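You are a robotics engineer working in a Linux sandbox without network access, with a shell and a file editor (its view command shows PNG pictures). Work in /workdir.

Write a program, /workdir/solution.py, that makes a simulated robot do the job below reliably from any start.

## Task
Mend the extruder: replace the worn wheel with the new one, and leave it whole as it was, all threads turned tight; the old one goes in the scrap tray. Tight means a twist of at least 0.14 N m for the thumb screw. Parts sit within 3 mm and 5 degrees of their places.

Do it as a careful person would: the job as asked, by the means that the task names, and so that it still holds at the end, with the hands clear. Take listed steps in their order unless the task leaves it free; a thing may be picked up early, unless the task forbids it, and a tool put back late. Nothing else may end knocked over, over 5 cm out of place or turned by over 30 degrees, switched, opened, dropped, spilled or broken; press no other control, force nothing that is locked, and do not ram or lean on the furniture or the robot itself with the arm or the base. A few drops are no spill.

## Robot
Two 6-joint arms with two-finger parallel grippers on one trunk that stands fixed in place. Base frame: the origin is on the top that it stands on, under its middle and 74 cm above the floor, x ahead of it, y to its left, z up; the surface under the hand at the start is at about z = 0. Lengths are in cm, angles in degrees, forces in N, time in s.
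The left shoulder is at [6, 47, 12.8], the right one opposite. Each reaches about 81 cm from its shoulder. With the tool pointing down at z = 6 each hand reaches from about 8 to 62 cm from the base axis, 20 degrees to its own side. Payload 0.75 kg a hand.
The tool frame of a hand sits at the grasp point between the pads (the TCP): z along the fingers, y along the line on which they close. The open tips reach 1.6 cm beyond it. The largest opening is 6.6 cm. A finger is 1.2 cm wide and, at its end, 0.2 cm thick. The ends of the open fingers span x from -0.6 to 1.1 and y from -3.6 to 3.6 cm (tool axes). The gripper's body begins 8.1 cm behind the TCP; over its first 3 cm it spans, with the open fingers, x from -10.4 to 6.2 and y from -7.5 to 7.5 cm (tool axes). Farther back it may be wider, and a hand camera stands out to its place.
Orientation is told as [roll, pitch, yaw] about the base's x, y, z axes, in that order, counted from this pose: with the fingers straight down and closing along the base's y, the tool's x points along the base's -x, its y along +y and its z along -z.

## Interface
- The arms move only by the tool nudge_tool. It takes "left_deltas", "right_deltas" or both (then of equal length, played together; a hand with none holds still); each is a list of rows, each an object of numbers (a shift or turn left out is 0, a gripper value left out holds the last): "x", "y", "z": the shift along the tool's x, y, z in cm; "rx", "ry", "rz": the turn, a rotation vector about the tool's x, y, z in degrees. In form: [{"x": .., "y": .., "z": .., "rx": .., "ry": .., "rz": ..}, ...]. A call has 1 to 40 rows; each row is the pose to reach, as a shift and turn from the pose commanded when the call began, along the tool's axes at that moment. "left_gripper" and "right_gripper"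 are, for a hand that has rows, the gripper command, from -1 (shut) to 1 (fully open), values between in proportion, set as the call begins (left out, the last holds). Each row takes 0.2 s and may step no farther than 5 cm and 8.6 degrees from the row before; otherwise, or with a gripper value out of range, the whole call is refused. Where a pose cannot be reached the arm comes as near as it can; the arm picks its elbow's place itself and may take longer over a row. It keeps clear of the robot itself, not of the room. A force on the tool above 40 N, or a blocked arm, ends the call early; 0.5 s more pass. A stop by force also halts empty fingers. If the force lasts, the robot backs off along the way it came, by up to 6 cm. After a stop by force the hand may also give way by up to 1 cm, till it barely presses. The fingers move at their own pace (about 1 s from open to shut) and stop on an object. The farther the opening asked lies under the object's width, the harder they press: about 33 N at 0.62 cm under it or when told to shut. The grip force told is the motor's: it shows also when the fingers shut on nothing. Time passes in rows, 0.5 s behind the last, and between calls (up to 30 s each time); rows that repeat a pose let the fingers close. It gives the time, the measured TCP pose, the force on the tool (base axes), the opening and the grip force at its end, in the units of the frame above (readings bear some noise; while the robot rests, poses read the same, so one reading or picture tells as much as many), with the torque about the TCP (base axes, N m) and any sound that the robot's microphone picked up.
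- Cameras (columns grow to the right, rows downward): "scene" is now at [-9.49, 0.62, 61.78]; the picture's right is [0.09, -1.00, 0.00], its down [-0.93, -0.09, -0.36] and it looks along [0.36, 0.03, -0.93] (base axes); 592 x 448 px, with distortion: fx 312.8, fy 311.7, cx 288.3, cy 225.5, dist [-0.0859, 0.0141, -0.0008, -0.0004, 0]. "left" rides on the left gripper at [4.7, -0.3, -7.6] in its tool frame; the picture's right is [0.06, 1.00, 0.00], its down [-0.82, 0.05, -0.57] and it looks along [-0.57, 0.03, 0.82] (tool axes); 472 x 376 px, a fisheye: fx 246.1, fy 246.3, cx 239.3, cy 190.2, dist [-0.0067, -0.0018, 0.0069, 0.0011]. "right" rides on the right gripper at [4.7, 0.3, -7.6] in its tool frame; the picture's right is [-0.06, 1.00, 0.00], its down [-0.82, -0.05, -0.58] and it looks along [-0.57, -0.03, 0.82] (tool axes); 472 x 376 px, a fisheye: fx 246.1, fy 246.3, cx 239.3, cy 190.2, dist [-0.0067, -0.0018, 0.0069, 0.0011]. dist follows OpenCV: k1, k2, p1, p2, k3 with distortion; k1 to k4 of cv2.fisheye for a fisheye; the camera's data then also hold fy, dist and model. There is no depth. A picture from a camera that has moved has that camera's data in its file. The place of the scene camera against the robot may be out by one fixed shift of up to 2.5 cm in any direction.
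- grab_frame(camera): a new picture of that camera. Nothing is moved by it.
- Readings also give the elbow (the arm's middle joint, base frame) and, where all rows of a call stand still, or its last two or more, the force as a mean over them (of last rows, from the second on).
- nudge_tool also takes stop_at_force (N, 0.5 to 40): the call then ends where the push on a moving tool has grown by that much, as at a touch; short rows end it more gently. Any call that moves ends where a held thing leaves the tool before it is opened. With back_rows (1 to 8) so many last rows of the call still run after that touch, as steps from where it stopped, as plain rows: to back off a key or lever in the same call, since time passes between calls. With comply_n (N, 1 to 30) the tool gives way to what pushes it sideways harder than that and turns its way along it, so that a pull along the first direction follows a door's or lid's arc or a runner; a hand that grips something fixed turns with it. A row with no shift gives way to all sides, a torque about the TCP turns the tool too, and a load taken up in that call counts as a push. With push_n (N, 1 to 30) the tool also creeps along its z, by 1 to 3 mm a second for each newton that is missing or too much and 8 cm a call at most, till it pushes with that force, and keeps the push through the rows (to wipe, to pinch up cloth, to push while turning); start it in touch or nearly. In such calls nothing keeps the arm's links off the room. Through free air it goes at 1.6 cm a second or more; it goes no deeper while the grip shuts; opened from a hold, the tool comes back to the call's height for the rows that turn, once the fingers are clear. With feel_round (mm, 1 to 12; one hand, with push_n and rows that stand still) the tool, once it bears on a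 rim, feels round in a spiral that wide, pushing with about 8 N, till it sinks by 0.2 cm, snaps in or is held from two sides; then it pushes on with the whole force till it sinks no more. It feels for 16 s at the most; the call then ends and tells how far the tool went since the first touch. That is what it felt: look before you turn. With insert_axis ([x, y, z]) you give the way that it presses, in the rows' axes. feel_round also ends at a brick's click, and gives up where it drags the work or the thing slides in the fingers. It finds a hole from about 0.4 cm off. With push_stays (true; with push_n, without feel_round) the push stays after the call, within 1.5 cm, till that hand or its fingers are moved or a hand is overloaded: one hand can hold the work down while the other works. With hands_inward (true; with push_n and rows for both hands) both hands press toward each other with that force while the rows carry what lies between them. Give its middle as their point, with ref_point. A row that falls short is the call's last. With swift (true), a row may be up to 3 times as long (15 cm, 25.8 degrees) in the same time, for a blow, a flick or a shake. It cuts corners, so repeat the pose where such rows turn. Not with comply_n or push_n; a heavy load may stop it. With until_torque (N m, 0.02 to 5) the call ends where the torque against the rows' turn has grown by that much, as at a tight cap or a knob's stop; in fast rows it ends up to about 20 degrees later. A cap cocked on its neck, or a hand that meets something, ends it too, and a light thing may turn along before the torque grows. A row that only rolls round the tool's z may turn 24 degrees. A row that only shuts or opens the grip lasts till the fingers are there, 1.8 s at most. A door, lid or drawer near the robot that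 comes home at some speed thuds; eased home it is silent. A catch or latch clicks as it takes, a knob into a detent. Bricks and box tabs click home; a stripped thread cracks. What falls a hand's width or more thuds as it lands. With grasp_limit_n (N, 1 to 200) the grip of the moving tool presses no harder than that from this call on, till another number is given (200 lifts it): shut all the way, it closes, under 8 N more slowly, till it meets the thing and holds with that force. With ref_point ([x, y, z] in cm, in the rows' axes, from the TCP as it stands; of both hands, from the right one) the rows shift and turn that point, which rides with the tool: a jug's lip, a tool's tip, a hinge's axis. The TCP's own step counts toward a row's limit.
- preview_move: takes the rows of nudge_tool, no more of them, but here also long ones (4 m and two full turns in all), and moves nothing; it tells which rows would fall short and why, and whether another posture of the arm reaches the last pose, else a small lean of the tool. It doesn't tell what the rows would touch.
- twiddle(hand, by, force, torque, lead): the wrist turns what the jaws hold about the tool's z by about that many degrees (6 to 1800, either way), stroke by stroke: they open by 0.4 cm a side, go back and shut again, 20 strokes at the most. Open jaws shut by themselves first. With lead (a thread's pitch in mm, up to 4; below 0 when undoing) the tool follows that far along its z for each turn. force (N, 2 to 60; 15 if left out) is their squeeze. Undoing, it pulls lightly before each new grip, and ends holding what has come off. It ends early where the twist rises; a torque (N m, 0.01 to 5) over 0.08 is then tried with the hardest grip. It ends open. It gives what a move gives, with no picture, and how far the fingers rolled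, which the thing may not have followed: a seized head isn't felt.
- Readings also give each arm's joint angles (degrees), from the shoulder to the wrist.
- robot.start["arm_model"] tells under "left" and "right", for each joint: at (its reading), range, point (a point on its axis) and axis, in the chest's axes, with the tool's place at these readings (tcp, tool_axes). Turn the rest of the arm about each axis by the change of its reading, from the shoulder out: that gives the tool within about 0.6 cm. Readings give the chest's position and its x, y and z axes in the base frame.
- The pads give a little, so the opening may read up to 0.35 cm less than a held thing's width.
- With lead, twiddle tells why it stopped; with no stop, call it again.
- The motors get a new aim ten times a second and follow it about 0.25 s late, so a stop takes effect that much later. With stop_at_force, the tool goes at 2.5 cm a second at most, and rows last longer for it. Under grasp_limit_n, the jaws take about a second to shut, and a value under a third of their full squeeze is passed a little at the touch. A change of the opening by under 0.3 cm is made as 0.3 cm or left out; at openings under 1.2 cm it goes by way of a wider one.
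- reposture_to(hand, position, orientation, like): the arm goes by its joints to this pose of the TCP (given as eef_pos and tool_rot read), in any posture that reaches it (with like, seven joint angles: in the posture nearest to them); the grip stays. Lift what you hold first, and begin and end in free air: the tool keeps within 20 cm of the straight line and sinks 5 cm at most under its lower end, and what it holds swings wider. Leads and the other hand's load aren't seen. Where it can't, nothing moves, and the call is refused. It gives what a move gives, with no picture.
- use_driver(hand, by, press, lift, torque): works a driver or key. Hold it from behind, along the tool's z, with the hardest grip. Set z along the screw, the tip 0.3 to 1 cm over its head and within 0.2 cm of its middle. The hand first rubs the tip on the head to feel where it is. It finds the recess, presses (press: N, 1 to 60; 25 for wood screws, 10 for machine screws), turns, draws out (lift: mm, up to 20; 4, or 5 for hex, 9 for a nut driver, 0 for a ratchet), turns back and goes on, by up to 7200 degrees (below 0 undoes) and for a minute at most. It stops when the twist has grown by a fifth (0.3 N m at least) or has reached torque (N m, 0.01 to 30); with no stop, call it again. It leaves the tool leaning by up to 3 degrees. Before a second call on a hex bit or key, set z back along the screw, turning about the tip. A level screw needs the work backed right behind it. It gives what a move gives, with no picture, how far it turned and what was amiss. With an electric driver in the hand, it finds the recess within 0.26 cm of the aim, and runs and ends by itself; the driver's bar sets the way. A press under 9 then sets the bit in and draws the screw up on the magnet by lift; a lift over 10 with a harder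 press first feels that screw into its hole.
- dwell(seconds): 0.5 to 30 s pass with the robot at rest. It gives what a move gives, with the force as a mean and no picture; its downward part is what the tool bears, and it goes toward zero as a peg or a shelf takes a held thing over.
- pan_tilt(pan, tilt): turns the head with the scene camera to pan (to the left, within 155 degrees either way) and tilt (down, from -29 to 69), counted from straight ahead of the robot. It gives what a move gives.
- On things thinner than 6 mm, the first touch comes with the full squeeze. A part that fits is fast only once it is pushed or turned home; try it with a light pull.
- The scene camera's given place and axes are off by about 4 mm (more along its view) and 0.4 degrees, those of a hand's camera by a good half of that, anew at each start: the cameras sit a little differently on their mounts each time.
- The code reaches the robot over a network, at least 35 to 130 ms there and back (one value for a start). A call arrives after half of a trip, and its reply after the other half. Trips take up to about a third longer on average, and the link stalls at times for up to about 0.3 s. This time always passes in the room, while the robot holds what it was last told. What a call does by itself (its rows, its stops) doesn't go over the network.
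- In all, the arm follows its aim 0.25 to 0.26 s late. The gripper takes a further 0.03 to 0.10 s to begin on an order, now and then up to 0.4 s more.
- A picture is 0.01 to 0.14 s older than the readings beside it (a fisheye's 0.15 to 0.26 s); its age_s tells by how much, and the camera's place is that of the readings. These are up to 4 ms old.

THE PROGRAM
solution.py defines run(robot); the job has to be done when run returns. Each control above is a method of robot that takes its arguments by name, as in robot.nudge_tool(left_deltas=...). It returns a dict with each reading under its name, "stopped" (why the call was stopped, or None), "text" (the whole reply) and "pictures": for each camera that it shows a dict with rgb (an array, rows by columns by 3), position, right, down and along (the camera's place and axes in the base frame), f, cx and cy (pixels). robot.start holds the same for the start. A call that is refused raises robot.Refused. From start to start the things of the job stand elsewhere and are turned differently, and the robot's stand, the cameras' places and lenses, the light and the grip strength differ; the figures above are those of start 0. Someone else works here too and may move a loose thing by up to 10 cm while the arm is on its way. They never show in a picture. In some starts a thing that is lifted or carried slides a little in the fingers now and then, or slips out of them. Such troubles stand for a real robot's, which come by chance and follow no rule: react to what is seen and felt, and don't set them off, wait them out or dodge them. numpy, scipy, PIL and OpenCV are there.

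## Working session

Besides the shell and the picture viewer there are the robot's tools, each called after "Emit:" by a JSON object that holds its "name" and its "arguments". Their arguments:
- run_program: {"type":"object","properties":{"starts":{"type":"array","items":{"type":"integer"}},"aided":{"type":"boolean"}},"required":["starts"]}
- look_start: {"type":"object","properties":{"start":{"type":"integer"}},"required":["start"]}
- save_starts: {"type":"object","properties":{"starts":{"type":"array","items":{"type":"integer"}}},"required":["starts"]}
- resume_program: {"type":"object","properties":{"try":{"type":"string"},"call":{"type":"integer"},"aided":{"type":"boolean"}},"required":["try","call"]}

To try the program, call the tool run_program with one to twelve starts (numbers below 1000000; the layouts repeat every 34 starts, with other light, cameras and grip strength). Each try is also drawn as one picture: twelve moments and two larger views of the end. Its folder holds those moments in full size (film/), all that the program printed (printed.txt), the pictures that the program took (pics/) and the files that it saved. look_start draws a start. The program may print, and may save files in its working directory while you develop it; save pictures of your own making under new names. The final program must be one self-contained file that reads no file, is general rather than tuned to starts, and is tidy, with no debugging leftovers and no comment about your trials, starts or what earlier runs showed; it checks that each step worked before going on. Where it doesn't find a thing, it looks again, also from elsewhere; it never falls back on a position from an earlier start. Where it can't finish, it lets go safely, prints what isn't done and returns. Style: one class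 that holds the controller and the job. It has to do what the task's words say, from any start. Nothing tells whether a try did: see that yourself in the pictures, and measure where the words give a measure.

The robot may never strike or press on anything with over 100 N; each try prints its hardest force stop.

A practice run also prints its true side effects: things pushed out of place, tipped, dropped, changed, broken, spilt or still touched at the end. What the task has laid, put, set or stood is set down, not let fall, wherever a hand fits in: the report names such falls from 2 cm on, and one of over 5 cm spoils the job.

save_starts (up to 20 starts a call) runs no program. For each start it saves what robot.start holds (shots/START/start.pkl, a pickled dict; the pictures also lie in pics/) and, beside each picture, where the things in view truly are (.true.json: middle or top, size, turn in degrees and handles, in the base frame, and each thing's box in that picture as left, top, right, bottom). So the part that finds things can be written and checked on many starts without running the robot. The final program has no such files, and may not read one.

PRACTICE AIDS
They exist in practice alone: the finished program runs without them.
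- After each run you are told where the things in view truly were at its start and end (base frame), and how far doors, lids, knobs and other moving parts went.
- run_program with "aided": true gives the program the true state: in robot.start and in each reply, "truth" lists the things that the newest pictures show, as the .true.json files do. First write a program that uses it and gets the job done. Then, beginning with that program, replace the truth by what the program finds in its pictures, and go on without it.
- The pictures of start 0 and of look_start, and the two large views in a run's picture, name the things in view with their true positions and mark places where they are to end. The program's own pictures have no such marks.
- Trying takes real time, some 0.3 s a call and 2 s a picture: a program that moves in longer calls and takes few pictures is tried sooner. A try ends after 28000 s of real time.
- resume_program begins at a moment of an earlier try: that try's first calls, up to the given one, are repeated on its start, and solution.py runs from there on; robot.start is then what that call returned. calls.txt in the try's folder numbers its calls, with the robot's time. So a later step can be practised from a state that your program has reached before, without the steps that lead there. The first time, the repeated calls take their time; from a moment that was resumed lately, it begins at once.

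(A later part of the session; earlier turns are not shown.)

```bash
cd /workdir; ls; ls dev; wc -l dev/*.py; cat dev/build.py dev/usewrap.sh; cat dev/wrap.py
```

```text
dev
dev_A_backup
pics
runs
shots
solution.py
start0
__pycache__
ba.py
base.py
build.py
ctl.py
dbg.py
devkit.py
draw.py
io_.py
kin.py
mont.py
part_arm.py
part_find.py
part_job.py
part_vision.py
plot.py
safe_029.py
showlog.py
snap
t1.py
t10.py
t11.py
t12.py
t13.py
t2.py
t3.py
t4.py
t5.py
t6.py
t7.py
t8.py
t9.py
usewrap.sh
vis.py
wrap.py
    37 dev/ba.py
    38 dev/base.py
     7 dev/build.py
    52 dev/ctl.py
    28 dev/dbg.py
    25 dev/devkit.py
    11 dev/draw.py
     6 dev/io_.py
    21 dev/kin.py
    18 dev/mont.py
   134 dev/part_arm.py
    35 dev/part_find.py
   795 dev/part_job.py
   327 dev/part_vision.py
    13 dev/plot.py
  1050 dev/safe_029.py
     8 dev/showlog.py
    40 dev/t1.py
    15 dev/t10.py
    20 dev/t11.py
    19 dev/t12.py
    12 dev/t13.py
    12 dev/t2.py
    15 dev/t3.py
    11 dev/t4.py
    22 dev/t5.py
    12 dev/t6.py
    45 dev/t7.py
     9 dev/t8.py
    19 dev/t9.py
   255 dev/vis.py
    95 dev/wrap.py
  3206 total
import re,sys
out=open('/workdir/dev/part_vision.py').read().rstrip()+'\n'
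for n in ('part_find','part_job'):
    t=open(f'/workdir/dev/{n}.py').read()
    t=re.sub(r'^from part_\w+ import \*\n+','',t)
    out+='\n\n'+t.rstrip()+'\n'
open(sys.argv[1] if len(sys.argv)>1 else '/workdir/solution.py','w').write(out)
#!/bin/bash
# snapshot the parts so that edits during a run do not matter
d=/workdir/dev/snap/$(date +%H%M%S); mkdir -p $d; python3 /workdir/dev/build.py $d/job.py; cp /workdir/dev/wrap.py $d/
cat > /workdir/solution.py <<F
import sys; sys.path.insert(0,'$d')
import job, wrap
def run(robot): wrap.play(job,robot$1)
F
cat /workdir/solution.py
"""dev wrapper: logs everything"""
import sys,time,pickle,functools,traceback,warnings,json
import numpy as np
np.set_printoptions(precision=2,suppress=True,linewidth=200)
def instrument(M):
    class Dev(M.Mender):
        def call(s,name,**k):
            o=super().call(name,**k)
            s.log.append(dict(name=name,args=k,cmd=s.aim.copy(),error=s.error.copy(),mount=s.mount,extruder=s.extruder.frame,in_hand=s.in_hand,held=s.held and s.held.name,out={a:b for a,b in o.items() if a!='pictures'}))
            if name=='grab_frame':
                s.log[-1].update(pic=dict(o['pictures'][k['camera']]),tool=s.tool(),room=s.room if k['camera']=='scene' else None,head_shift=s.head_shift,frames={t.name:(t.frame,t.tilt) for t in s.things})
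            if 'truth' in o and name=='grab_frame': s.tr=o['truth']
            ex=[t for t in o['text'].split('\n') if t and not t.startswith(('left_','left joints','chest','head','right_','t:','right joints','taken'))]
            if ex and name!='grab_frame': s.p('TEXT',ex)
            return o
        def p(s,*a):
            with open('detail.txt','a') as f: print('%4d %5.0f'%(len(s.log),s.now['t']),*a,file=f)
        def local(s,T): return np.r_[(M.inv(s.extruder.frame)@T)[:3,3]] if s.extruder.frame is not None else T[:3,3]
        def truth(s,item):
            name={'gear':'reduction gear','bridge':'extruder bridge','tray':'scrap tray','left screw':'thumb screw','right screw':'thumb screw'}.get(item.name,item.name)
            c=[t for t in getattr(s,'tr',[]) if t['name']==name and 'centre' in t]
            if not c: return ()
            if len(c)>1 and item.frame is None: return ('TRUE',*[(np.array(t['centre'])-(12,-6,0),t['yaw'],t['tilt']) for t in c])
            t=min(c,key=lambda t:np.linalg.norm(np.array(t['centre'])-(12,-6,0)-s.local(item.frame))) if len(c)>1 else c[0]
            return 'TRUE',np.array(t['centre'])-(12,-6,t['size'][2]/2*(t['tilt']<10)),t['yaw'],t['tilt']
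        def step(s,goal):
            super().step(goal)
            if s.verbose: s.p('  step',s.local(s.load() if s.held else s.tool()),'miss',M.gap(goal,s.tool())[:3],'F',s.force())
        def press(s,*a,**k):
            s.verbose=True
            try: r=super().press(*a,**k); s.p('press -> %.2f'%r,'floor %.2f'%a[1]); return r
            finally: s.verbose=False
        def draw_off(s):
            s.verbose=True
            try: return super().draw_off()
            finally: s.verbose=False
        def orient(s,host):
            s.quiet=True
            try: v=super().orient(host)
            except RuntimeError: s.p('orient failed %.2f %d'%(M.last.share,M.last.count)); raise
            finally: s.quiet=False
            loc=lambda T:(M.inv(host.frame)@T)[:3,3]
            s.p('orient',host.name,loc(s.tool()),'err',s.error,'fit %.2f %d'%(M.last.share,M.last.count),*( ('load',loc(s.load()))+s.truth(s.held) if s.held else ()),*(('bridge',)+s.truth(s.bridge) if s.held in s.screws and host is s.extruder else ())); return v
        def refine(s,view,part,*a):
            r=super().refine(view,part,*a); h=M.inv(s.tool())@r.frame
            if not s.quiet: s.p('refine',part.name,s.local(r.frame),'%.1f'%M.yaw_of(M.inv(s.extruder.frame)@r.frame@M.inv(M.resting(part,part.tilt))),'%.2f %d'%(r.share,r.count),'in hand',h[:3,3],'was',(M.inv(s.tool())@part.frame)[:3,3],*s.truth(part))
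            return r
        def sight(s,view,item):
            r=super().sight(view,item); s.p('sight',item.name,'%.2f'%M.lastspot.score,s.local(M.lastspot.frame) if M.lastspot.frame is not None else None,*s.truth(item)); return r
        def choose(s,options,opening,*w):
            t=time.process_time(); r=super().choose(options,opening,*w); o=[o for o in options if o[2] is r][0]; g=o[1][0]
            s.p('choose',g[:3,3],'yaw %.0f'%M.yaw_of(g),'axis',g[:3,2],'cost %.1f'%o[0],'crowd %.1f'%s.crowding(g,M.hand_points(opening),*w),'strain %.1f'%s.strain(g),'%d options %.1f s'%(len(options),time.process_time()-t)); return r
        def in_reach(s,g):
            r=super().in_reach(g); s.log.append(dict(name='preview',out={})); return r
        def turn_in(s,*a,**k):
            n=len(s.log); r=super().turn_in(*a,**k); L=[l['out'] for l in s.log[n:] if l['out']['right_grasp_force']>5]
            s.p('stroke',r,a[0].turned,s.local(s.tool()),'T',[o['right_torque'][2] for o in L],'F',[int(np.hypot(*o['right_contact_force'][:2])) for o in L],'w',L[-1]['right_gripper_width']); return r
        def nip(s,*a):
            n=len(s.log); r=super().nip(*a); L=[l['out'] for l in s.log[n:] if l['out']['right_grasp_force']>5]
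            s.p('nip %.2f'%r,[o['right_torque'][2] for o in L],'F',[int(np.hypot(*o['right_contact_force'][:2])) for o in L],s.local(s.tool())); return r
        def close_on(s,part):
            a=s.tool()[:3,3]
            try: super().close_on(part)
            finally: s.p('close',part.name,s.width(),s.now['right_grasp_force'],'moved',s.tool()[:3,3]-a,'F',s.force())
        def let_go(s):
            n=s.held; super().let_go(); s.p('let go',n.name,s.local(n.frame))
        def find_extruder(s):
            super().find_extruder(); s.p('extruder',s.extruder.frame[:3,3],M.yaw_of(s.extruder.frame),'err',s.error,'shift',s.head_shift,'spot %.2f fit %.2f %d'%(M.lastspot.score,M.last.share,M.last.count),'left',s.now['left_eef_pos'])
        def attempt(s,name,action,*a):
            s.p('=====',name); s.stage=name
            pickle.dump({k:v for k,v in s.__dict__.items() if k not in('robot','log','attempt')}|{'now':{k:v for k,v in s.now.items() if k!='pictures'}},open('state_%s.pkl'%name.replace(' ','_'),'wb'))
            def guarded(*a):
                try: action(*a)
                except (RuntimeError,s.robot.Refused) as e: s.p('TROUBLE',e); raise
            return super().attempt(name,guarded,*a)
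    fit,spot=M.fit,M.spot
    def f(*a,**k): M.last=fit(*a,**k); return M.last
    def g(*a,**k): M.lastspot=spot(*a,**k); return M.lastspot
    M.fit,M.spot=f,g
    Dev.verbose=False; Dev.quiet=False
    return Dev
def play(M,robot,state=None,extra=None):
    Dev=instrument(M)
    if extra: Dev=extra(M,Dev)
    if state:
        d=Dev.__new__(Dev); d.__dict__.update(pickle.load(open(state,'rb'))); d.robot=robot
        first=state.split('state_')[-1][:-4].replace('_',' '); old=d.attempt; go=[False]
        def attempt(name,*a):
            go[0]|=name==first
            return old(name,*a) if go[0] else True
        d.attempt=attempt
    else: d=Dev(robot)
    d.log=[]
    try: d.mend()
    finally: pickle.dump(d.log,open('log.pkl','wb'))
```

```bash
cd /workdir; cat dev/part_vision.py; cat dev/part_find.py
```

```text
"""Mends the extruder: the worn wheel goes to the scrap tray and the new one onto the shaft.

Lengths are in cm and angles in degrees. Poses are 4 x 4 matrices. The joint readings are some
degrees off the truth, so the hand's pose is taken from the extruder's outline in its camera.
"""
import heapq
from types import SimpleNamespace

import cv2
import numpy as np
from scipy.optimize import lsq_linear
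from scipy.spatial.transform import Rotation

# ---------------------------------------------------------------- poses

UP = np.array([0.0, 0.0, 1.0])
DOWN = np.diag([-1.0, 1.0, -1.0, 1.0])


def pose(position=(0, 0, 0), turn=(0, 0, 0)):
    """A pose from a position and a rotation vector."""
    out = np.eye(4)
    out[:3, :3] = Rotation.from_rotvec(turn, degrees=True).as_matrix()
    out[:3, 3] = position
    return out


def level(position, yaw=0.0):
    return pose(position, (0, 0, yaw))


def inv(frame):
    return np.linalg.inv(frame)


def carry(frame, points):
    return np.asarray(points, float) @ frame[:3, :3].T + frame[:3, 3]


def turn_of(frame):
    return Rotation.from_matrix(frame[:3, :3]).as_rotvec(degrees=True)


def yaw_of(frame):
    return np.degrees(np.arctan2(-frame[0, 1], frame[1, 1]))


def tilt_of(frame):
    return np.degrees(np.arccos(np.clip(frame[2, 2], -1, 1)))


def wrap(angle, period=360.0):
    return (angle + period / 2) % period - period / 2


def gap(goal, frame):
    """Shift and turn, in the base's axes, that take a frame to the goal."""
    return np.r_[goal[:3, 3] - frame[:3, 3], turn_of(goal @ inv(frame))]


def moved(frame, change):
    """The frame shifted and turned about its own origin, in the base's axes."""
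    out = pose(turn=change[3:]) @ frame
    out[:3, 3] = frame[:3, 3] + change[:3]
    return out


def raised(frame, height):
    return pose((0, 0, height)) @ frame


def line(change, roll, pace):
    """Poses that lead evenly to a change of pose, rolling about z by the given angle."""
    lean = turn_of(change @ level(0, -roll))
    n = int(max(np.linalg.norm(change[:3, 3]) / pace, np.hypot(np.linalg.norm(lean), roll) / 8)) + 1
    return [pose(change[:3, 3] * s, lean * s) @ level(0, roll * s) for s in np.arange(1, n + 1) / n]


# ---------------------------------------------------------------- shapes

def prism(x, y, half_x, half_y, radius, foot, top, stuff=None):
    """An upright solid with rounded corners. Its outline is looked for if it has a stuff."""
    return SimpleNamespace(x=x, y=y, half_x=half_x, half_y=half_y, radius=radius,
                           foot=foot, top=top, stuff=stuff, edges=None)


def rod(x, y, radius, foot, top, stuff=None):
    return prism(x, y, radius, radius, radius, foot, top, stuff)


def hole(x, y, radius, height):
    return rod(x, y, radius, height, height, "dark")


def finger_corners(width, reach):
    """The outline of a finger's end in the tool frame: outer back, tip, tip, inner back."""
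    front, rear = np.array([0.935, width / 2, 1.57]), np.array([-0.11, width / 2, 1.57])
    return np.array([front + reach * np.array([0.148, 0.63, -1]), front,
                     rear, rear + reach * np.array([-0.371, 0.107, -1])])


def finger_model(width):
    lines = []
    for mirror in ((1, 1, 1), (1, -1, 1)):
        corners = finger_corners(width, 1.5) * mirror
        for a, b, outward in zip(corners, corners[1:], np.array([(1, 0, 1), (0, -1, 0), (0, -1, 0)]) * mirror):
            points = a + (b - a) * np.linspace(0.15, 0.85, 9)[:, None]
            lines.append((points, np.tile(b - a, (9, 1)), np.tile(outward, (9, 1))))
    return [SimpleNamespace(edges=[np.vstack(c) for c in zip(*lines)], stuff="dark", foot=0, top=0)]


def footprint(solid, step=0.2):
    """Points round a solid's ground plan, and their normals."""
    points, normals = [], []
    inner = np.array([solid.half_x, solid.half_y]) - solid.radius
    for k, (corner, side) in enumerate(zip(((1, 1), (-1, 1), (-1, -1), (1, -1)),
                                           np.array([(0, 1), (-1, 0), (0, -1), (1, 0)]))):
        n = max(4, int(solid.radius * np.pi / 2 / step))
        angle = (k + (np.arange(n) + 0.5) / n) * np.pi / 2
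        arc = np.c_[np.cos(angle), np.sin(angle)]
        length = 2 * inner[k % 2]
        n = int(length / step)
        along = (np.arange(n)[:, None] + 0.5) / max(n, 1) * length * (-side[1], side[0])
        points += [corner * inner + solid.radius * arc, corner * inner + solid.radius * side + along]
        normals += [arc, np.tile(side, (n, 1))]
    return np.vstack(points) + (solid.x, solid.y), np.vstack(normals)


def rims(solid):
    plan = footprint(solid)[0]
    return np.vstack([np.insert(plan, 2, height, axis=1) for height in (solid.foot, solid.top)])


def contour(solid, eye):
    """Points on a solid's outline as seen from the eye, with tangents and outward directions."""
    if solid.edges:
        return solid.edges
    plan, normal = (np.insert(part, 2, 0, axis=1) for part in footprint(solid))
    facing = ((eye - plan) * normal).sum(1) > 0
    lines = []
    for height, way in ((solid.foot, -1), (solid.top, 1)):
        rim = facing != ((eye[2] - height) * way > 0)
        lines.append((plan[rim] + height * UP, np.cross(UP, normal[rim]), normal[rim] + way * UP))
    for k in np.flatnonzero(facing != np.roll(facing, 1)):
        for height in np.arange(solid.foot + 0.25, solid.top - 0.2, 0.2):
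            lines.append((plan[k] + height * UP, UP, normal[k]))
    return [np.vstack(column) for column in zip(*lines)]


def plan_distance(solid, x, y):
    """How far points lie outside a solid's ground plan."""
    dx = np.abs(x - solid.x) - solid.half_x + solid.radius
    dy = np.abs(y - solid.y) - solid.half_y + solid.radius
    return np.hypot(np.maximum(dx, 0), np.maximum(dy, 0)) - solid.radius


def hidden(points, eye, solids, margin=0.05):
    """Which points have one of the solids between them and the eye."""
    out = np.zeros(len(points), bool)
    ray = eye - points
    rise = np.where(np.abs(ray[:, 2]) < 1e-6, 1e-6, ray[:, 2])
    for solid in solids:
        if solid.top > solid.foot:
            a, b = (solid.foot - points[:, 2]) / rise, (solid.top - points[:, 2]) / rise
            near, far = np.maximum(np.minimum(a, b), 0.006), np.minimum(np.maximum(a, b), 1)
            t = near[:, None] + (far - near)[:, None] * np.linspace(0, 1, 9)
            distance = plan_distance(solid, points[:, :1] + ray[:, :1] * t, points[:, 1:2] + ray[:, 1:2] * t)
            out |= (far > near) & (distance.min(1) < margin)
    return out


# ---------------------------------------------------------------- pictures

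def ramp(value, low, high):
    return np.clip((value - low) / (high - low), 0, 1)


def develop(picture):
    """A picture's camera pose, its colours balanced on the green top, and a map for each stuff."""
    camera = pose(picture["position"])
    axes = np.c_[picture["right"], picture["down"], picture["along"]]
    camera[:3, :3] = Rotation.from_matrix(axes).as_matrix()
    rgb = np.asarray(picture["rgb"], np.float32)
    r, g, b = cv2.split(cv2.blur(rgb, (5, 5)))
    green = (g > 1.04 * np.maximum(r, b)) & (g < 1.6 * np.minimum(r, b)) & (g > 60)
    if green.sum() > 500:
        rgb = rgb * np.float32([118, 140, 113] / np.array([np.median(c[green]) for c in (r, g, b)]))
    r, g, b = cv2.split(cv2.GaussianBlur(rgb, (0, 0), 0.6) + 6)
    u, v, light = np.log(r / g), np.log(b / g), np.maximum(np.maximum(r, g), b)
    lit = ramp(light, 35, 50)
    maps = dict(
        green=ramp(-u, 0.05, 0.11) * ramp(-v, 0.06, 0.13) * ramp(v, -0.5, -0.4) * lit,
        yellow=ramp(-v, 0.45, 0.7) * ramp(-u, -0.45, -0.32) * ramp(u, -0.1, 0.0) * lit,
        wood=ramp(u, -0.03, 0.08) * ramp(-u, -0.55, -0.42) * ramp(v, -0.8, -0.55) * ramp(-v, 0.05, 0.15) * lit,
        purple=ramp(v, 0.12, 0.35) * ramp(u, -0.02, 0.1) * ramp(v - u, -0.05, 0.05) * ramp(light, 28, 42),
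        red=ramp(u, 0.45, 0.8) * ramp(u - v, 0.3, 0.5) * ramp(v, -0.6, -0.4) * lit,
        brass=ramp(-v, 0.35, 0.6) * ramp(-u - v, -0.1, 0.1) * ramp(light, 25, 40),
        white=ramp(-np.hypot(u, v), -0.22, -0.1) * ramp(light, 110, 160),
        dull=ramp(-light, -95, -65) * ramp(u, -0.1, -0.03),
        steel=ramp(u, -0.1, -0.05) * ramp(-u, -0.3, -0.2) * ramp(v, -0.4, -0.3),
        dark=-np.log(r + g + b) / 0.7)
    return SimpleNamespace(lens=picture, camera=camera, rgb=rgb, blind=np.zeros(rgb.shape[:2], np.float32),
                           maps={name: np.float32(image) for name, image in maps.items()})


def project(view, points):
    """Pixels of points that are given in the camera's frame."""
    lens, k = view.lens, view.lens["dist"]
    x, y, z = np.atleast_2d(points).T
    if lens["model"] == "fisheye":
        r = np.hypot(x, y) + 1e-9
        a = np.arctan2(r, z)
        scale = a * (1 + k[0] * a**2 + k[1] * a**4 + k[2] * a**6 + k[3] * a**8) / r
        x, y = x * scale, y * scale
    else:
        x, y = x / np.maximum(z, 1e-3), y / np.maximum(z, 1e-3)
        s = np.minimum(x * x + y * y, 2.5)
        scale = 1 + k[0] * s + k[1] * s**2 + k[4] * s**3
        x, y = (x * scale + 2 * k[2] * x * y + k[3] * (s + 2 * x * x),
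                y * scale + 2 * k[3] * x * y + k[2] * (s + 2 * y * y))
    return np.c_[lens["f"] * x + lens["cx"], lens["fy"] * y + lens["cy"]]


def sample(image, pixels, outside=0):
    pixels = np.asarray(pixels, np.float32)
    return cv2.remap(image, pixels[..., 0], pixels[..., 1], cv2.INTER_LINEAR, borderValue=outside)


def mask_fingers(view, mount, width):
    """Marks the part of a hand camera's picture that the fingers fill."""
    height, breadth = view.blind.shape
    for mirror in ((1, 1, 1), (1, -1, 1)):
        corners = finger_corners(width - 0.1, 5.5) * mirror
        outline = project(view, carry(inv(mount), corners))
        border = 0 if outline[0, 0] < outline[1, 0] else breadth
        polygon = np.vstack([(border, outline[0, 1] - 4), outline, (outline[3, 0], height), (border, height)])
        cv2.fillPoly(view.blind, [np.int32(polygon.round())], 1)
    view.blind = cv2.dilate(view.blind, np.ones((5, 5)))


def silhouette(view, model, frame, others=()):
    """The visible outline of a model at a pose in the camera's frame."""
    eye = inv(frame)[:3, 3]
    rows = []
    for solid in model:
        if solid.stuff:
            points, tangent, outward = contour(solid, eye)
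            keep = ~hidden(points, eye, [other for other in model if other is not solid])
            for other, place in others:
                change = inv(place) @ frame
                keep &= ~hidden(carry(change, points), carry(change, eye), other, 0.12)
            rows.append((points[keep], tangent[keep], outward[keep], np.full(keep.sum(), solid.stuff)))
    points, tangent, outward, stuffs = (np.concatenate(column) for column in zip(*rows))
    pixel = project(view, carry(frame, points))
    along = project(view, carry(frame, points + 0.01 * tangent)) - pixel
    away = project(view, carry(frame, points + 0.01 * outward)) - pixel
    normal = np.c_[along[:, 1], -along[:, 0]] / (np.linalg.norm(along, axis=1)[:, None] + 1e-9)
    normal *= np.sign((away * normal).sum(1))[:, None]
    keep = (pixel > 4).all(1) & (pixel < np.array(view.blind.shape[::-1]) - 5).all(1)
    keep[keep] = view.blind[tuple(pixel[keep].astype(int).T[::-1])] == 0
    return points[keep], pixel[keep], normal[keep], stuffs[keep]


def find_edges(view, pixel, normal, stuffs, reach):
    """How far along each normal the stuff ends, and whether that edge is clear."""
    steps = np.arange(-reach - 3.5, reach + 3.6, 0.5)
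    across = pixel[:, None] + normal[:, None] * steps[:, None]
    inside = np.zeros(across.shape[:2], np.float32)
    for name in set(stuffs):
        inside[stuffs == name] = sample(view.maps[name], across[stuffs == name])
    drop = cv2.filter2D(inside, -1, np.float32([[1] * 5 + [0] * 3 + [-1] * 5]) / 5)
    slope = np.linalg.norm(np.gradient(sample(view.rgb, across), axis=1), axis=2)
    score = drop * (1 + 0.3 * np.minimum(slope / 15, 1)) * (1 - 0.3 * (steps / (reach + 1)) ** 2)
    score[(np.abs(steps) > reach) | (sample(view.blind, across) > 0)] = -1
    best = score.argmax(1)
    offset, fine = steps[best], np.arange(-3, 3.1, 0.5)
    for _ in range(2):
        colour = sample(view.rgb, pixel[:, None] + normal[:, None] * (offset[:, None] + fine)[..., None])
        contrast = colour[:, :3].mean(1) - colour[:, -3:].mean(1)
        weight = np.maximum(-np.einsum("nkc,nc->nk", np.diff(colour, axis=1), contrast), 0) ** 2
        offset = offset + (weight * (fine[1:] - 0.25)).sum(1) / (weight.sum(1) + 1e-9)
    clear = (drop[np.arange(len(best)), best] > 0.45) & (score.max(1) > 0)
    return offset, clear & (np.linalg.norm(contrast, axis=1) > 14)


def best_shift(view, pixel, normal, stuffs, reach):
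    """The shift in the picture that lays an outline best on its stuffs."""
    grid = np.mgrid[-reach:reach + 1:2, -reach:reach + 1:2].reshape(2, -1).T
    total = np.zeros(len(grid))
    for name in set(stuffs):
        image = cv2.GaussianBlur(view.maps[name], (0, 0), 1.5)
        at, out = grid[:, None] + pixel[stuffs == name], 3 * normal[stuffs == name]
        total += (np.clip(sample(image, at - out) - sample(image, at + out), -1, 1)
                  * (1 - sample(view.blind, at + out, 1))).sum(1)
    return grid[total.argmax()]


def fit(view, model, frame, pivot, spread, search=0, others=()):
    """Lays a model's outline on the picture, moving it about the pivot within a prior spread.

    All poses are in the camera's frame. Gives the pose and the share and number of points that fit.
    """
    spread = np.maximum(spread, 1e-5)

    def place(x):
        return pivot @ pose(x[:3], x[3:]) @ inv(pivot) @ frame

    x = np.zeros(6)
    for reach in ([search] if search > 8 else []) + [8, 5, 3, 2, 2][0 if search else 1:]:
        points, pixel, normal, stuffs = silhouette(view, model, place(x), others)
        if len(points) < 8:
            return SimpleNamespace(frame=frame, share=0.0, count=0)
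        if reach > 8:
            offset, clear = normal @ best_shift(view, pixel, normal, stuffs, reach), True
        else:
            offset, clear = find_edges(view, pixel, normal, stuffs, reach)
        slopes = 1e3 * np.stack([((project(view, carry(place(x + 1e-3 * e), points)) - pixel) * normal).sum(1)
                                 for e in np.eye(6)], 1)
        step = np.zeros(6)
        for scale in (1.0, 0.6, 0.35, 0.25):
            miss = (offset - slopes @ step) / max(scale * reach, 0.5)
            weight = clear / (1 + miss**2) ** 2 / np.clip(reach / 2, 1, 4) ** 2
            step = np.linalg.solve(slopes.T @ (slopes * weight[:, None]) + np.diag(spread**-2),
                                   slopes.T @ (weight * offset) - x / spread**2)
        x = x + step
    close = clear & (np.abs(offset - slopes @ step) < 1)
    return SimpleNamespace(frame=place(x), share=close.mean(), count=int(close.sum()))
from part_vision import *

CELL = 0.2
GRID = np.stack(np.meshgrid(np.arange(-14, 46, CELL), np.arange(-42, 36, CELL), indexing="ij"), -1)


def from_above(view, image, height):
    """A map of a picture as it lies on a level plane of the base frame."""
    points = carry(inv(view.camera), np.insert(GRID, 2, height, axis=2).reshape(-1, 3))
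    return sample(image * (1 - view.blind), project(view, points).reshape(GRID.shape))


def band_mean(plan, solid, yaw, inner, outer):
    """For each place, the mean of a plan over a band round a solid that stands there."""
    n = int((np.hypot(solid.half_x, solid.half_y) + outer) / CELL) + 1
    x, y = np.mgrid[-n:n + 1, -n:n + 1] * CELL
    c, s = np.cos(np.radians(yaw)), np.sin(np.radians(yaw))
    distance = plan_distance(solid, c * x + s * y, c * y - s * x)
    kernel = np.float32((distance > inner) & (distance <= outer))
    return cv2.filter2D(plan, -1, kernel / kernel.sum(), borderType=cv2.BORDER_CONSTANT)


def spot(view, faces, allowed=1.0):
    """Where on the green top some solids' stuffs show best: their pose and a score from 0 to 1."""
    plans = [from_above(view, view.maps[s.stuff], max(s.top - 0.6, s.foot)) for s in faces]
    green = from_above(view, view.maps["green"], 0)
    best = SimpleNamespace(frame=None, score=0.0)
    for yaw in [0] if faces[0].radius == faces[0].half_y else range(-90, 90, 5):
        score = allowed * np.maximum(band_mean(green, faces[0], yaw, 0.6, 2.0), 0) ** 0.5
        for solid, plan in zip(faces, plans):
            contrast = band_mean(plan, solid, yaw, -9, 0) - 1.5 * band_mean(plan, solid, yaw, 0.5, 1.2)
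            score = score * np.maximum(contrast, 0) ** (1 / len(faces))
        if score.max() > best.score:
            best = SimpleNamespace(frame=level((*GRID.reshape(-1, 2)[score.argmax()], 0), yaw), score=score.max())
    return best
```

```bash
cd /workdir; sed -n 1,420p dev/part_job.py
```

```text
from part_find import *

# ---------------------------------------------------------------- the things and the robot

POST, HOLE, TIP = 4.6, 2.4, 9.2
BODY = [prism(0, 0, 4.5, 7.0, 0.05, 0, 0.7, "wood"), prism(0, 0, 2.914, 5.62, 0.6, 4.55, 5.4, "yellow"),
        prism(0, 0, 2.2, 5.2, 0.3, 0.7, 4.55), prism(0, 0, 4.3, 1.35, 0.1, 5.4, 6.6), rod(0, 0, 0.27, 5.4, 9.25),
        rod(0, POST, 0.6, 5.4, 8.7), rod(0, -POST, 0.6, 5.4, 8.7), hole(0, POST, 0.27, 8.7), hole(0, -POST, 0.27, 8.7)]
WHOLE = [*BODY[:2], prism(0, 0, 1.2, 5.6, 0.6, 8.7, 9.5, "purple"), *BODY[2:], rod(0, 0, 2.4, 7.0, 7.6),
         rod(0, POST, 1.1, 9.5, 11.3), rod(0, -POST, 1.1, 9.5, 11.3)]
WHEEL = [rod(0, 0, 0.72, 0.08, 1.52, "brass"), hole(0, 0, 0.3, 1.52)]
WORN = [rod(0, 0, 0.72, 0.08, 1.52, "dull")]
GEAR = [rod(0, 0, 2.35, 0, 0.6, "white"), rod(0, 0, 0.9, 0.6, 1.6), hole(0, 0, 0.3, 1.6)]
BRIDGE = [prism(0, 0, 1.2, 5.6, 0.6, 0, 0.8, "purple"), *(hole(0, y, 0.3, 0.8) for y in (0, POST, -POST))]
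SCREW = [rod(0, 0, 1.0, 1.2, 2.6, "steel"), rod(0, 0, 0.25, 0, 1.2, "steel")]
TRAY = [prism(0, 0, 4.5, 6.0, 1.0, 0, 2.5, "red")]
BLOCK = [prism(0, 0, 2.2, 4.6, 0.43, 0, 1.8, "wood"), hole(0, HOLE, 0.28, 1.8), hole(0, -HOLE, 0.28, 1.8)]
MAST = [rod(0, 0, 4.7, 0, 6.2), rod(0, 0, 3.2, 6.2, 12.5)] + [rod(3 - 0.37 * z, 0, 2.6, z, z + 4) for z in range(12, 52, 4)]

TRAVEL = 16.0
SCREW_GRIP = 11.35
WRIST, WRIST_BACK, EASY_REACH = 160.0, 20.0, (20.0, 51.0)
PICK_LEAN, PUT_LEAN = 40, -50
SLACK = np.array([(-0.2, -2.75, -1.0, -0.4, -0.5, -0.4), (0.2, 0.3, 0.4, 0.4, 0.5, 0.4)])
SURE_SLACK = np.array([(9, -2.0, -0.55, 9, -0.2, 9), (-9, -0.25, 0.1, -9, 0.2, -9)])
SAG = np.array([0, -0.9, -0.2, 0, 0, 0])
JOINT_STEP = np.array([0.03, 0.12, 0.06, 0.06, 0.06, 0.15])
PECKS = 0.12 * np.array([(0, 0), (0, 0), (0, -1), (0, 1), (1, 0), (-1, 0), (0, -2), (0, 2), (0, -3), (0, 3)])


class Thing:
    """Something of the job. Its frame is its pose, or None while that is not known."""

    def __init__(self, name, model, score=0.3, **grasp):
        self.name, self.model, self.score = name, model, score
        self.frame = self.socket = self.last_socket = None
        self.tilt, self.lost = 0, False
        self.__dict__.update(grasp)


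def socket(host, y, seat, mouth):
    """A place on a host where a part engages at the mouth's height and rests at the seat's."""
    return SimpleNamespace(host=host, y=y, seat=seat, mouth=mouth)


def place_in(socket, height=None):
    return socket.host.frame @ level((0, socket.y, socket.seat if height is None else height))


def lowest(part, frame):
    return min(carry(frame, rims(solid))[:, 2].min() for solid in part.model)


def resting(part, tilt):
    """A part's pose on the top with its body over the origin, tipped toward y."""
    frame = pose(turn=(-tilt, 0, 0)) @ pose((0, 0, -(part.model[0].foot + part.model[0].top) / 2))
    return raised(frame, -lowest(part, frame)) if tilt else np.eye(4)


def ground(part):
    """The level pose on the top under a part that lies there."""
    return part.frame @ inv(resting(part, part.tilt))


def hand_points(opening):
    """Points on the fingers, their rail, the camera and the bracket opposite, in the tool frame."""
    inner = opening / 2
    slices = [(-0.1, 0.9, inner, inner + 0.2, 1.5), (-0.7, 1.2, inner, inner + 1.1, 0),
              (-1.4, 1.5, inner, inner + 2.4, -2), (-1.6, 1.6, inner, inner + 3, -4), (-1.6, 1.6, inner, inner + 3, -6),
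              (-2.5, 2.5, 0, 7.5, -8.1), (-2.5, 2.5, 0, 7.5, -11), (3, 6.2, 0, 1.5, -6.5), (3, 6.2, 0, 1.5, -10),
              (-10.4, -4, 0, 2.8, -8.1), (-10.4, -4, 0, 2.8, -14)]
    return np.array([(x, side * y, z) for x0, x1, y0, y1, z in slices for side in (1, -1)
                     for x in np.linspace(x0, x1, int((x1 - x0) / 2.5) + 2)
                     for y in np.linspace(y0, y1, int((y1 - y0) / 2.5) + 2)])


def hold(part, lean=0.0):
    """The tool's pose in the frame of a part that it grips, leaning about the line of its pads."""
    return level((0, 0, part.height), 90) @ DOWN @ pose(turn=(0, lean, 0)) @ pose((-0.3, 0, -1.1))


def hold_on_top(part, lean):
    """The same for a part as it lies on the top, with the lean from the upright and the fingertips clear."""
    rest = resting(part, part.tilt)
    tool = rest @ hold(part, lean - part.tilt)
    return inv(rest) @ raised(tool, max(0.2 - carry(tool, finger_corners(0, 0))[:, 2].min(), 0) * bool(part.tilt))


class Mender:
    """Drives the right arm by its camera and does the job."""

    def __init__(self, robot):
        self.robot, self.now = robot, robot.start
        self.arm = robot.start["arm_model"]["right"]
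        self.shoulder = np.array(self.arm["point"][0][:2])
        self.aim = self.read()
        self.error, self.head_shift = np.zeros(6), np.zeros(3)
        self.mount = self.room = self.held = self.in_hand = None
        self.extruder = Thing("extruder", BODY)
        self.tray, self.block = Thing("tray", TRAY, 0.5), Thing("screw block", BLOCK, 0.45)
        self.bridge = Thing("bridge", BRIDGE, home=socket(self.extruder, 0, 8.7, TIP),
                            width=2.27, opening=3.8, height=0.65, tilts=(0,))
        self.gear = Thing("gear", GEAR, home=socket(self.extruder, 0, 7.0, TIP),
                          width=1.67, opening=3.2, height=1.3, tilts=(0,))
        self.worn, self.wheel = (Thing(name, model, home=socket(self.extruder, 0, 5.4, TIP),
                                       width=1.33, opening=2.4, height=1.1, tilts=(0, 90))
                                 for name, model in (("worn wheel", WORN), ("new wheel", WHEEL)))
        self.screws = [Thing(name, SCREW, home=socket(self.extruder, side * POST, 8.6, 9.5),
                             stand=socket(self.block, -side * HOLE, 0.6, 1.8),
                             width=1.85, opening=3.2, height=2.0, tilts=(90, 180), turned=1500)
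                       for name, side in (("right screw", -1), ("left screw", 1))]
        self.things = [self.extruder, self.tray, self.block, self.bridge, self.gear, self.worn, self.wheel, *self.screws]

    # ------------------------------------------------------------ readings

    def call(self, name, **arguments):
        reply = getattr(self.robot, name)(**arguments)
        if "right_eef_pos" in reply:
            self.now = reply
        return reply

    def read(self, hand="right"):
        """The tool's pose as the motors tell it."""
        frame = pose(self.now[hand + "_eef_pos"])
        frame[:3, :3] = Rotation.from_euler("xyz", self.now[hand + "_tool_rot"], degrees=True).as_matrix()
        return frame @ DOWN

    def jacobian(self):
        frame, lines = np.eye(4), []
        for at, angle, point, axis in zip(self.arm["at"], self.now["right_joint angles"],
                                          np.array(self.arm["point"]), np.array(self.arm["axis"])):
            if axis.any():
                lines.append((carry(frame, point), frame[:3, :3] @ axis))
                frame = frame @ pose(point, axis * (angle - at)) @ pose(-point)
        tcp = carry(frame, self.arm["tcp"])
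        return np.array([np.r_[np.radians(np.cross(axis, tcp - point)), axis] for point, axis in lines]).T

    def tool(self):
        """The tool's true pose: the reading, put right by the joints' errors."""
        return moved(self.read(), self.jacobian() @ self.error)

    def load(self):
        """The pose of the part in the hand."""
        return self.tool() @ self.in_hand

    def width(self):
        return self.now["right_gripper_width"]

    def wrist(self):
        return self.now["right_joint angles"][-1]

    def force(self):
        return np.array(self.now.get("right_mean force", self.now["right_contact_force"]))

    def bearing(self, frame):
        """The direction in which the arm points when the tool has this pose."""
        x, y = carry(frame, (0, 0, -WRIST_BACK))[:2] - self.shoulder
        return np.degrees(np.arctan2(y, x))

    def slack(self):
        """How far each joint's command is ahead of the joint."""
        return lsq_linear(self.jacobian(), gap(self.aim, self.read()), SLACK).x

    # ------------------------------------------------------------ moves

    @staticmethod
    def rows(path):
        return [dict(zip(("x", "y", "z", "rx", "ry", "rz"), np.r_[p[:3, 3], turn_of(p)].tolist())) for p in path]

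    def path(self, aim, pace):
        """Rows that lead straight to an aim, rolling the way that keeps the wrist within its range."""
        change = inv(self.aim) @ aim
        wrist = self.wrist() + self.bearing(aim) - self.bearing(self.aim)
        return line(change, wrap(wrist + yaw_of(change)) - wrist, pace)

    def play(self, path, opening=None):
        """Runs rows; a stop or the loss of the held part is trouble."""
        options = {} if opening is None else dict(right_gripper=float(np.clip(opening / 3.3 - 1, -1, 1)))
        while path:
            head, path = path[:40], path[40:]
            stopped = self.call("nudge_tool", right_deltas=self.rows(head), **options)["stopped"]
            self.aim = self.read() if stopped else self.aim @ head[-1]
            if stopped:
                raise RuntimeError(stopped)
            if self.held and not self.holds(self.held):
                raise RuntimeError(f"the {self.held.name} has left the fingers")
            path = [inv(head[-1]) @ p for p in path]

    def steer(self, aim, pace=3.0, opening=None):
        path = self.path(aim, pace)
        self.play(path + path[-1:], opening)

    def aim_for(self, goal):
        return moved(goal, self.jacobian() @ (SAG - self.error))

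    def go(self, goal, opening=None):
        """A move through free air; it ends within about a centimetre of the goal."""
        self.steer(self.aim_for(goal), opening=opening)
        self.aim = moved(self.read(), self.jacobian() @ self.slack())
        if np.linalg.norm(gap(goal, self.tool())[:3]) > 4:
            raise RuntimeError("the arm fell short")

    def step(self, goal):
        """A short move that takes up the slack of the joints that have to turn back."""
        jacobian, slack, change = self.jacobian(), self.slack(), gap(goal, self.tool())
        wanted = np.linalg.solve(jacobian, change)
        taken = np.where(wanted > 0, np.maximum(SURE_SLACK[1] - slack, 0), np.minimum(SURE_SLACK[0] - slack, 0))
        taken[np.abs(wanted) < JOINT_STEP] = 0
        self.steer(moved(self.aim, change + jacobian @ taken), pace=1.5)

    def settle(self, goal, tolerance=0.07, tries=5):
        for _ in range(tries):
            if (np.abs(gap(goal, self.tool())) < tolerance * np.array([1, 1, 2, 10, 10, 10])).all():
                return
            self.step(goal)

    def press(self, goal_at, floor, limit=7.0):
        """Steps down the line of poses goal_at(height) till it is held up or at the floor. Gives the height."""
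        stalls, height = 0, self.tool()[2, 3] - goal_at(0)[2, 3]
        while height > floor:
            self.step(goal_at(height - 0.3))
            before, height = height, self.tool()[2, 3] - goal_at(0)[2, 3]
            stalls = stalls + 1 if height > before - 0.12 else 0
            if self.force()[2] > (limit if stalls else limit + 3) or stalls == 3:
                break
        return height

    def roll(self, angle, sink=0.0, about=0.0):
        """Rolls the hand clockwise about a line along the fingers, `about` cm ahead of their middle."""
        n, axis = int(abs(angle) / 20) + 1, pose((about, 0, 0))
        self.play([axis @ level(sink * s * UP, angle * s) @ inv(axis) for s in np.arange(1, n + 1) / n])

    def grip(self, opening):
        self.play([np.eye(4)], opening)

    def holds(self, part):
        return abs(self.width() - part.width) < 0.35

    def rise(self, height=TRAVEL):
        if self.tool()[2, 3] < height - 1.5:
            self.go(raised(self.tool(), height - self.tool()[2, 3]))

    def over(self, goal, height=TRAVEL, opening=None):
        """Goes over a pose. The hand turns upright over the extruder, where it has room on all sides."""
        goal = raised(goal, height - goal[2, 3])
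        self.rise()
        if abs(wrap(yaw_of(goal) - yaw_of(self.tool()))) > 10:
            for frame in (self.tool(), goal):
                self.go(level(carry(self.extruder.frame, height * UP), yaw_of(frame)) @ DOWN)
        self.go(goal, opening)

    def park(self):
        """Takes the right hand up and out of the head camera's way."""
        self.rise(24)
        self.go(level((*self.shoulder + (14, 9), 30), 90) @ DOWN)

    def park_left(self):
        """Takes the left hand up, leaning so that its wrist stays in reach, and then aside."""
        start, shoulder = self.read("left"), np.array(self.robot.start["arm_model"]["left"]["point"][0])
        if start[1, 3] > shoulder[1] - 8:
            return
        axis = np.cross(start[:3, 3] - shoulder, UP)
        up = moved(start, np.r_[max(35 - start[2, 3], 0) * UP, 25 * axis / np.linalg.norm(axis)])
        for goal in (up, level((shoulder[0] + 24, shoulder[1], 35)) @ DOWN):
            change = inv(self.read("left")) @ goal
            self.call("nudge_tool", left_deltas=self.rows(line(change, yaw_of(change), 3.0)))
        if self.read("left")[1, 3] < shoulder[1] - 8:
            raise RuntimeError("the left hand does not go aside")

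    # ------------------------------------------------------------ looking

    def calibrate(self):
        """Finds the hand camera's place on the gripper from the fingers' outline."""
        mounts = []
        for opening in (6.6, 4.6, 2.6):
            self.play([np.eye(4)] * 3, opening)
            view = develop(self.call("grab_frame", camera="right")["pictures"]["right"])
            given = inv(view.camera) @ self.read()
            found = fit(view, finger_model(self.width()), given, given, (0.4, 0.4, 0.4, 0, 0, 0), 16)
            if found.share > 0.6:
                mounts.append(inv(found.frame))
        if not mounts:
            raise RuntimeError("the fingers' outline is not clear")
        self.mount = np.mean(mounts, axis=0)

    def look(self):
        view = develop(self.call("grab_frame", camera="right")["pictures"]["right"])
        mask_fingers(view, self.mount, self.width())
        view.camera = self.tool() @ self.mount
        if self.held:
            self.held.frame = self.load()
        return view

    def look_from_head(self, pan=0.0):
        self.call("pan_tilt", pan=pan, tilt=68.0)
        self.call("dwell", seconds=0.5)
        view = develop(self.call("grab_frame", camera="scene")["pictures"]["scene"])
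        view.camera = pose(self.head_shift) @ view.camera
        return view

    def solids(self, *without):
        """The shapes and poses of all that is known to stand about."""
        return [(t.model, t.frame) for t in self.things if t.frame is not None and t not in without] + [(MAST, np.eye(4))]

    def in_sight(self, view, margin, *without):
        """The map of the places on the top that nothing known hides."""
        points = np.insert(GRID, 2, 0.5, axis=2)[::2, ::2]
        covered = sum(hidden(carry(inv(frame), points.reshape(-1, 3)), carry(inv(frame), view.camera[:3, 3]), model, margin)
                      for model, frame in self.solids(*without))
        return cv2.resize(np.float32(covered == 0).reshape(points.shape[:2]), GRID.shape[1::-1])

    def refine(self, view, item, spread, search, pivot=None):
        """Fits a thing's outline near its known pose; the spread is along and about the pivot's axes."""
        local = inv(view.camera)
        found = fit(view, item.model, local @ item.frame, local @ (item.frame if pivot is None else pivot), spread, search,
                    [(model, local @ frame) for model, frame in self.solids(item)[:-1]])
        found.frame = view.camera @ found.frame
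        return found

    def orient(self, host):
        """Looks at the extruder or the block and takes the joints' errors from its outline."""
        view = self.look()
        for search in (10, 30):
            found = self.refine(view, host, (1, 1, 1, 3, 3, 3), search, self.tool())
            if found.share > 0.55 and found.count > 50:
                view.camera = host.frame @ inv(found.frame) @ view.camera
                self.error = np.linalg.solve(self.jacobian(), gap(view.camera @ inv(self.mount), self.read()))
                if self.held:
                    self.held.frame = self.load()
                return view
        host.lost = host is self.block
        raise RuntimeError(f"the outline of the {host.name} is not clear")

    def follow(self, part, search=16):
        """Looks again at a part on the top."""
        turn = 4 * (part is self.bridge or part.tilt == 90)
        found = self.refine(self.look(), part, (0.7, 0.7, 0, 0, 0, turn), search, ground(part))
        if found.count < 8 or np.linalg.norm(gap(found.frame, part.frame)[:3]) > 1.5:
            raise RuntimeError(f"the {part.name} is not where it was")
        part.frame = found.frame

    def outlooks(self):
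        """Views of the top from ever more places."""
        yield self.look()
        for yaw in (90, 180, 0, -80):
            self.over(level(self.extruder.frame[:3, 3], yaw) @ DOWN, 22)
            yield self.look()
        self.park()
        yield self.look_from_head()
        for x, y, yaw in ((2, -24, 90), (20, -24, 90), (20, -8, 0), (10, 6, 90), (4, -14, 160)):
            self.over(level((x, y, 0), yaw) @ DOWN, 26)
            yield self.look()

    def sight(self, view, item):
        """Looks for a thing anywhere on the top in one view; it keeps the turn that is nearest to the last."""
        found = spot(view, item.model[:1], self.in_sight(view, 0.2, item) * (self.room > 0))
        if found.score > item.score:
            yaw = yaw_of(self.extruder.frame if item.frame is None else ground(item))
            if item.model[0].radius < item.model[0].half_y:
                yaw += wrap(yaw_of(found.frame) - yaw, 180)
            item.frame = level(found.frame[:3, 3], yaw) @ resting(item, item.tilt)
        return found.score > item.score

    def seek(self, item):
        if not any(self.sight(view, item) for view in self.outlooks()):
            item.frame = None
            raise RuntimeError(f"the {item.name} is not to be seen")

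    # ------------------------------------------------------------ planning

    def clearance(self, points, *without):
        """How far points lie from the nearest thing."""
        cells = np.clip(np.int32((points[:, :2] - GRID[0, 0]) / CELL), 0, np.array(self.room.shape) - 1)
        least = self.room[tuple(cells.T)]
        for model, frame in self.solids(*without):
            x, y, z = carry(inv(frame), points).T
            for solid in model:
                least = np.minimum(least, np.maximum(plan_distance(solid, x, y), np.maximum(z - solid.top, solid.foot - z)))
        return least

    def crowding(self, goal, hand, *without):
        """How much nearer to things than is good the hand comes at a pose and on the way to it."""
        inward = (self.extruder.frame[:3, 3] - goal[:3, 3]) * (0.5, 0.5, 1) + TRAVEL * UP
        way = np.vstack([carry(goal, hand) + shift for shift in (0, 3 * UP, 7 * UP, 12 * UP, inward)])
        return max(1.5 - self.clearance(way, *without).min(), -5 * way[:, 2].min(), 0)

    def strain(self, goal):
        """How far the wrist would lie outside the arm's easy reach and roll."""
        reach = np.linalg.norm(carry(goal, -WRIST_BACK * UP)[:2] - self.shoulder)
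        return abs(reach - np.clip(reach, *EASY_REACH)) + max(abs(wrap(self.bearing(goal) - yaw_of(goal))) - WRIST + 10, 0)

    def in_reach(self, goal):
        above = self.path(self.aim_for(raised(goal, TRAVEL - goal[2, 3])), 6.0)[::-3][::-1]
        low = inv(self.aim) @ self.aim_for(raised(goal, -0.8))
        return "every row is in reach" in self.robot.preview_move(right_deltas=self.rows(above + [low]))["text"]

    def choose(self, options, opening, *without):
        """Of options (cost, tool poses, result), the result of the cheapest whose poses have room and are in reach."""
        queue = sorted((cost + 3 * sum(map(self.strain, goals)), False, k) for k, (cost, goals, _) in enumerate(options))
        hand, previews = hand_points(opening), 0
        while queue and previews < 60:
            cost, weighed, k = heapq.heappop(queue)
            _, goals, result = options[k]
            if weighed:
                previews += 1
                if all(map(self.in_reach, goals)):
                    return result
            elif (crowding := max(self.crowding(goal, hand, *without) for goal in goals)) < 2:
                heapq.heappush(queue, (cost + 20 * crowding, True, k))
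        raise RuntimeError("the hand has no way there")

    def free_place(self, part):
        """A pose for the held part on a bare piece of the top, as upright as the hand can put it."""
        stances = []
        for yaw in range(-180, 180, 45 if part.tilt else 90):
            for lean in (PICK_LEAN, 30, 20, 15, 0, -15, -20, -30, PUT_LEAN):
                frame = level(0, yaw_of(self.extruder.frame) + yaw) @ hold(part, lean) @ self.in_hand
                stances += [(tilt / 3 + abs(yaw) / 15, level(0, yaw_of(self.extruder.frame) + yaw), tilt)
                            for tilt in {0, *part.tilts} if abs(tilt_of(frame) - tilt) < 4]
        options = []
```

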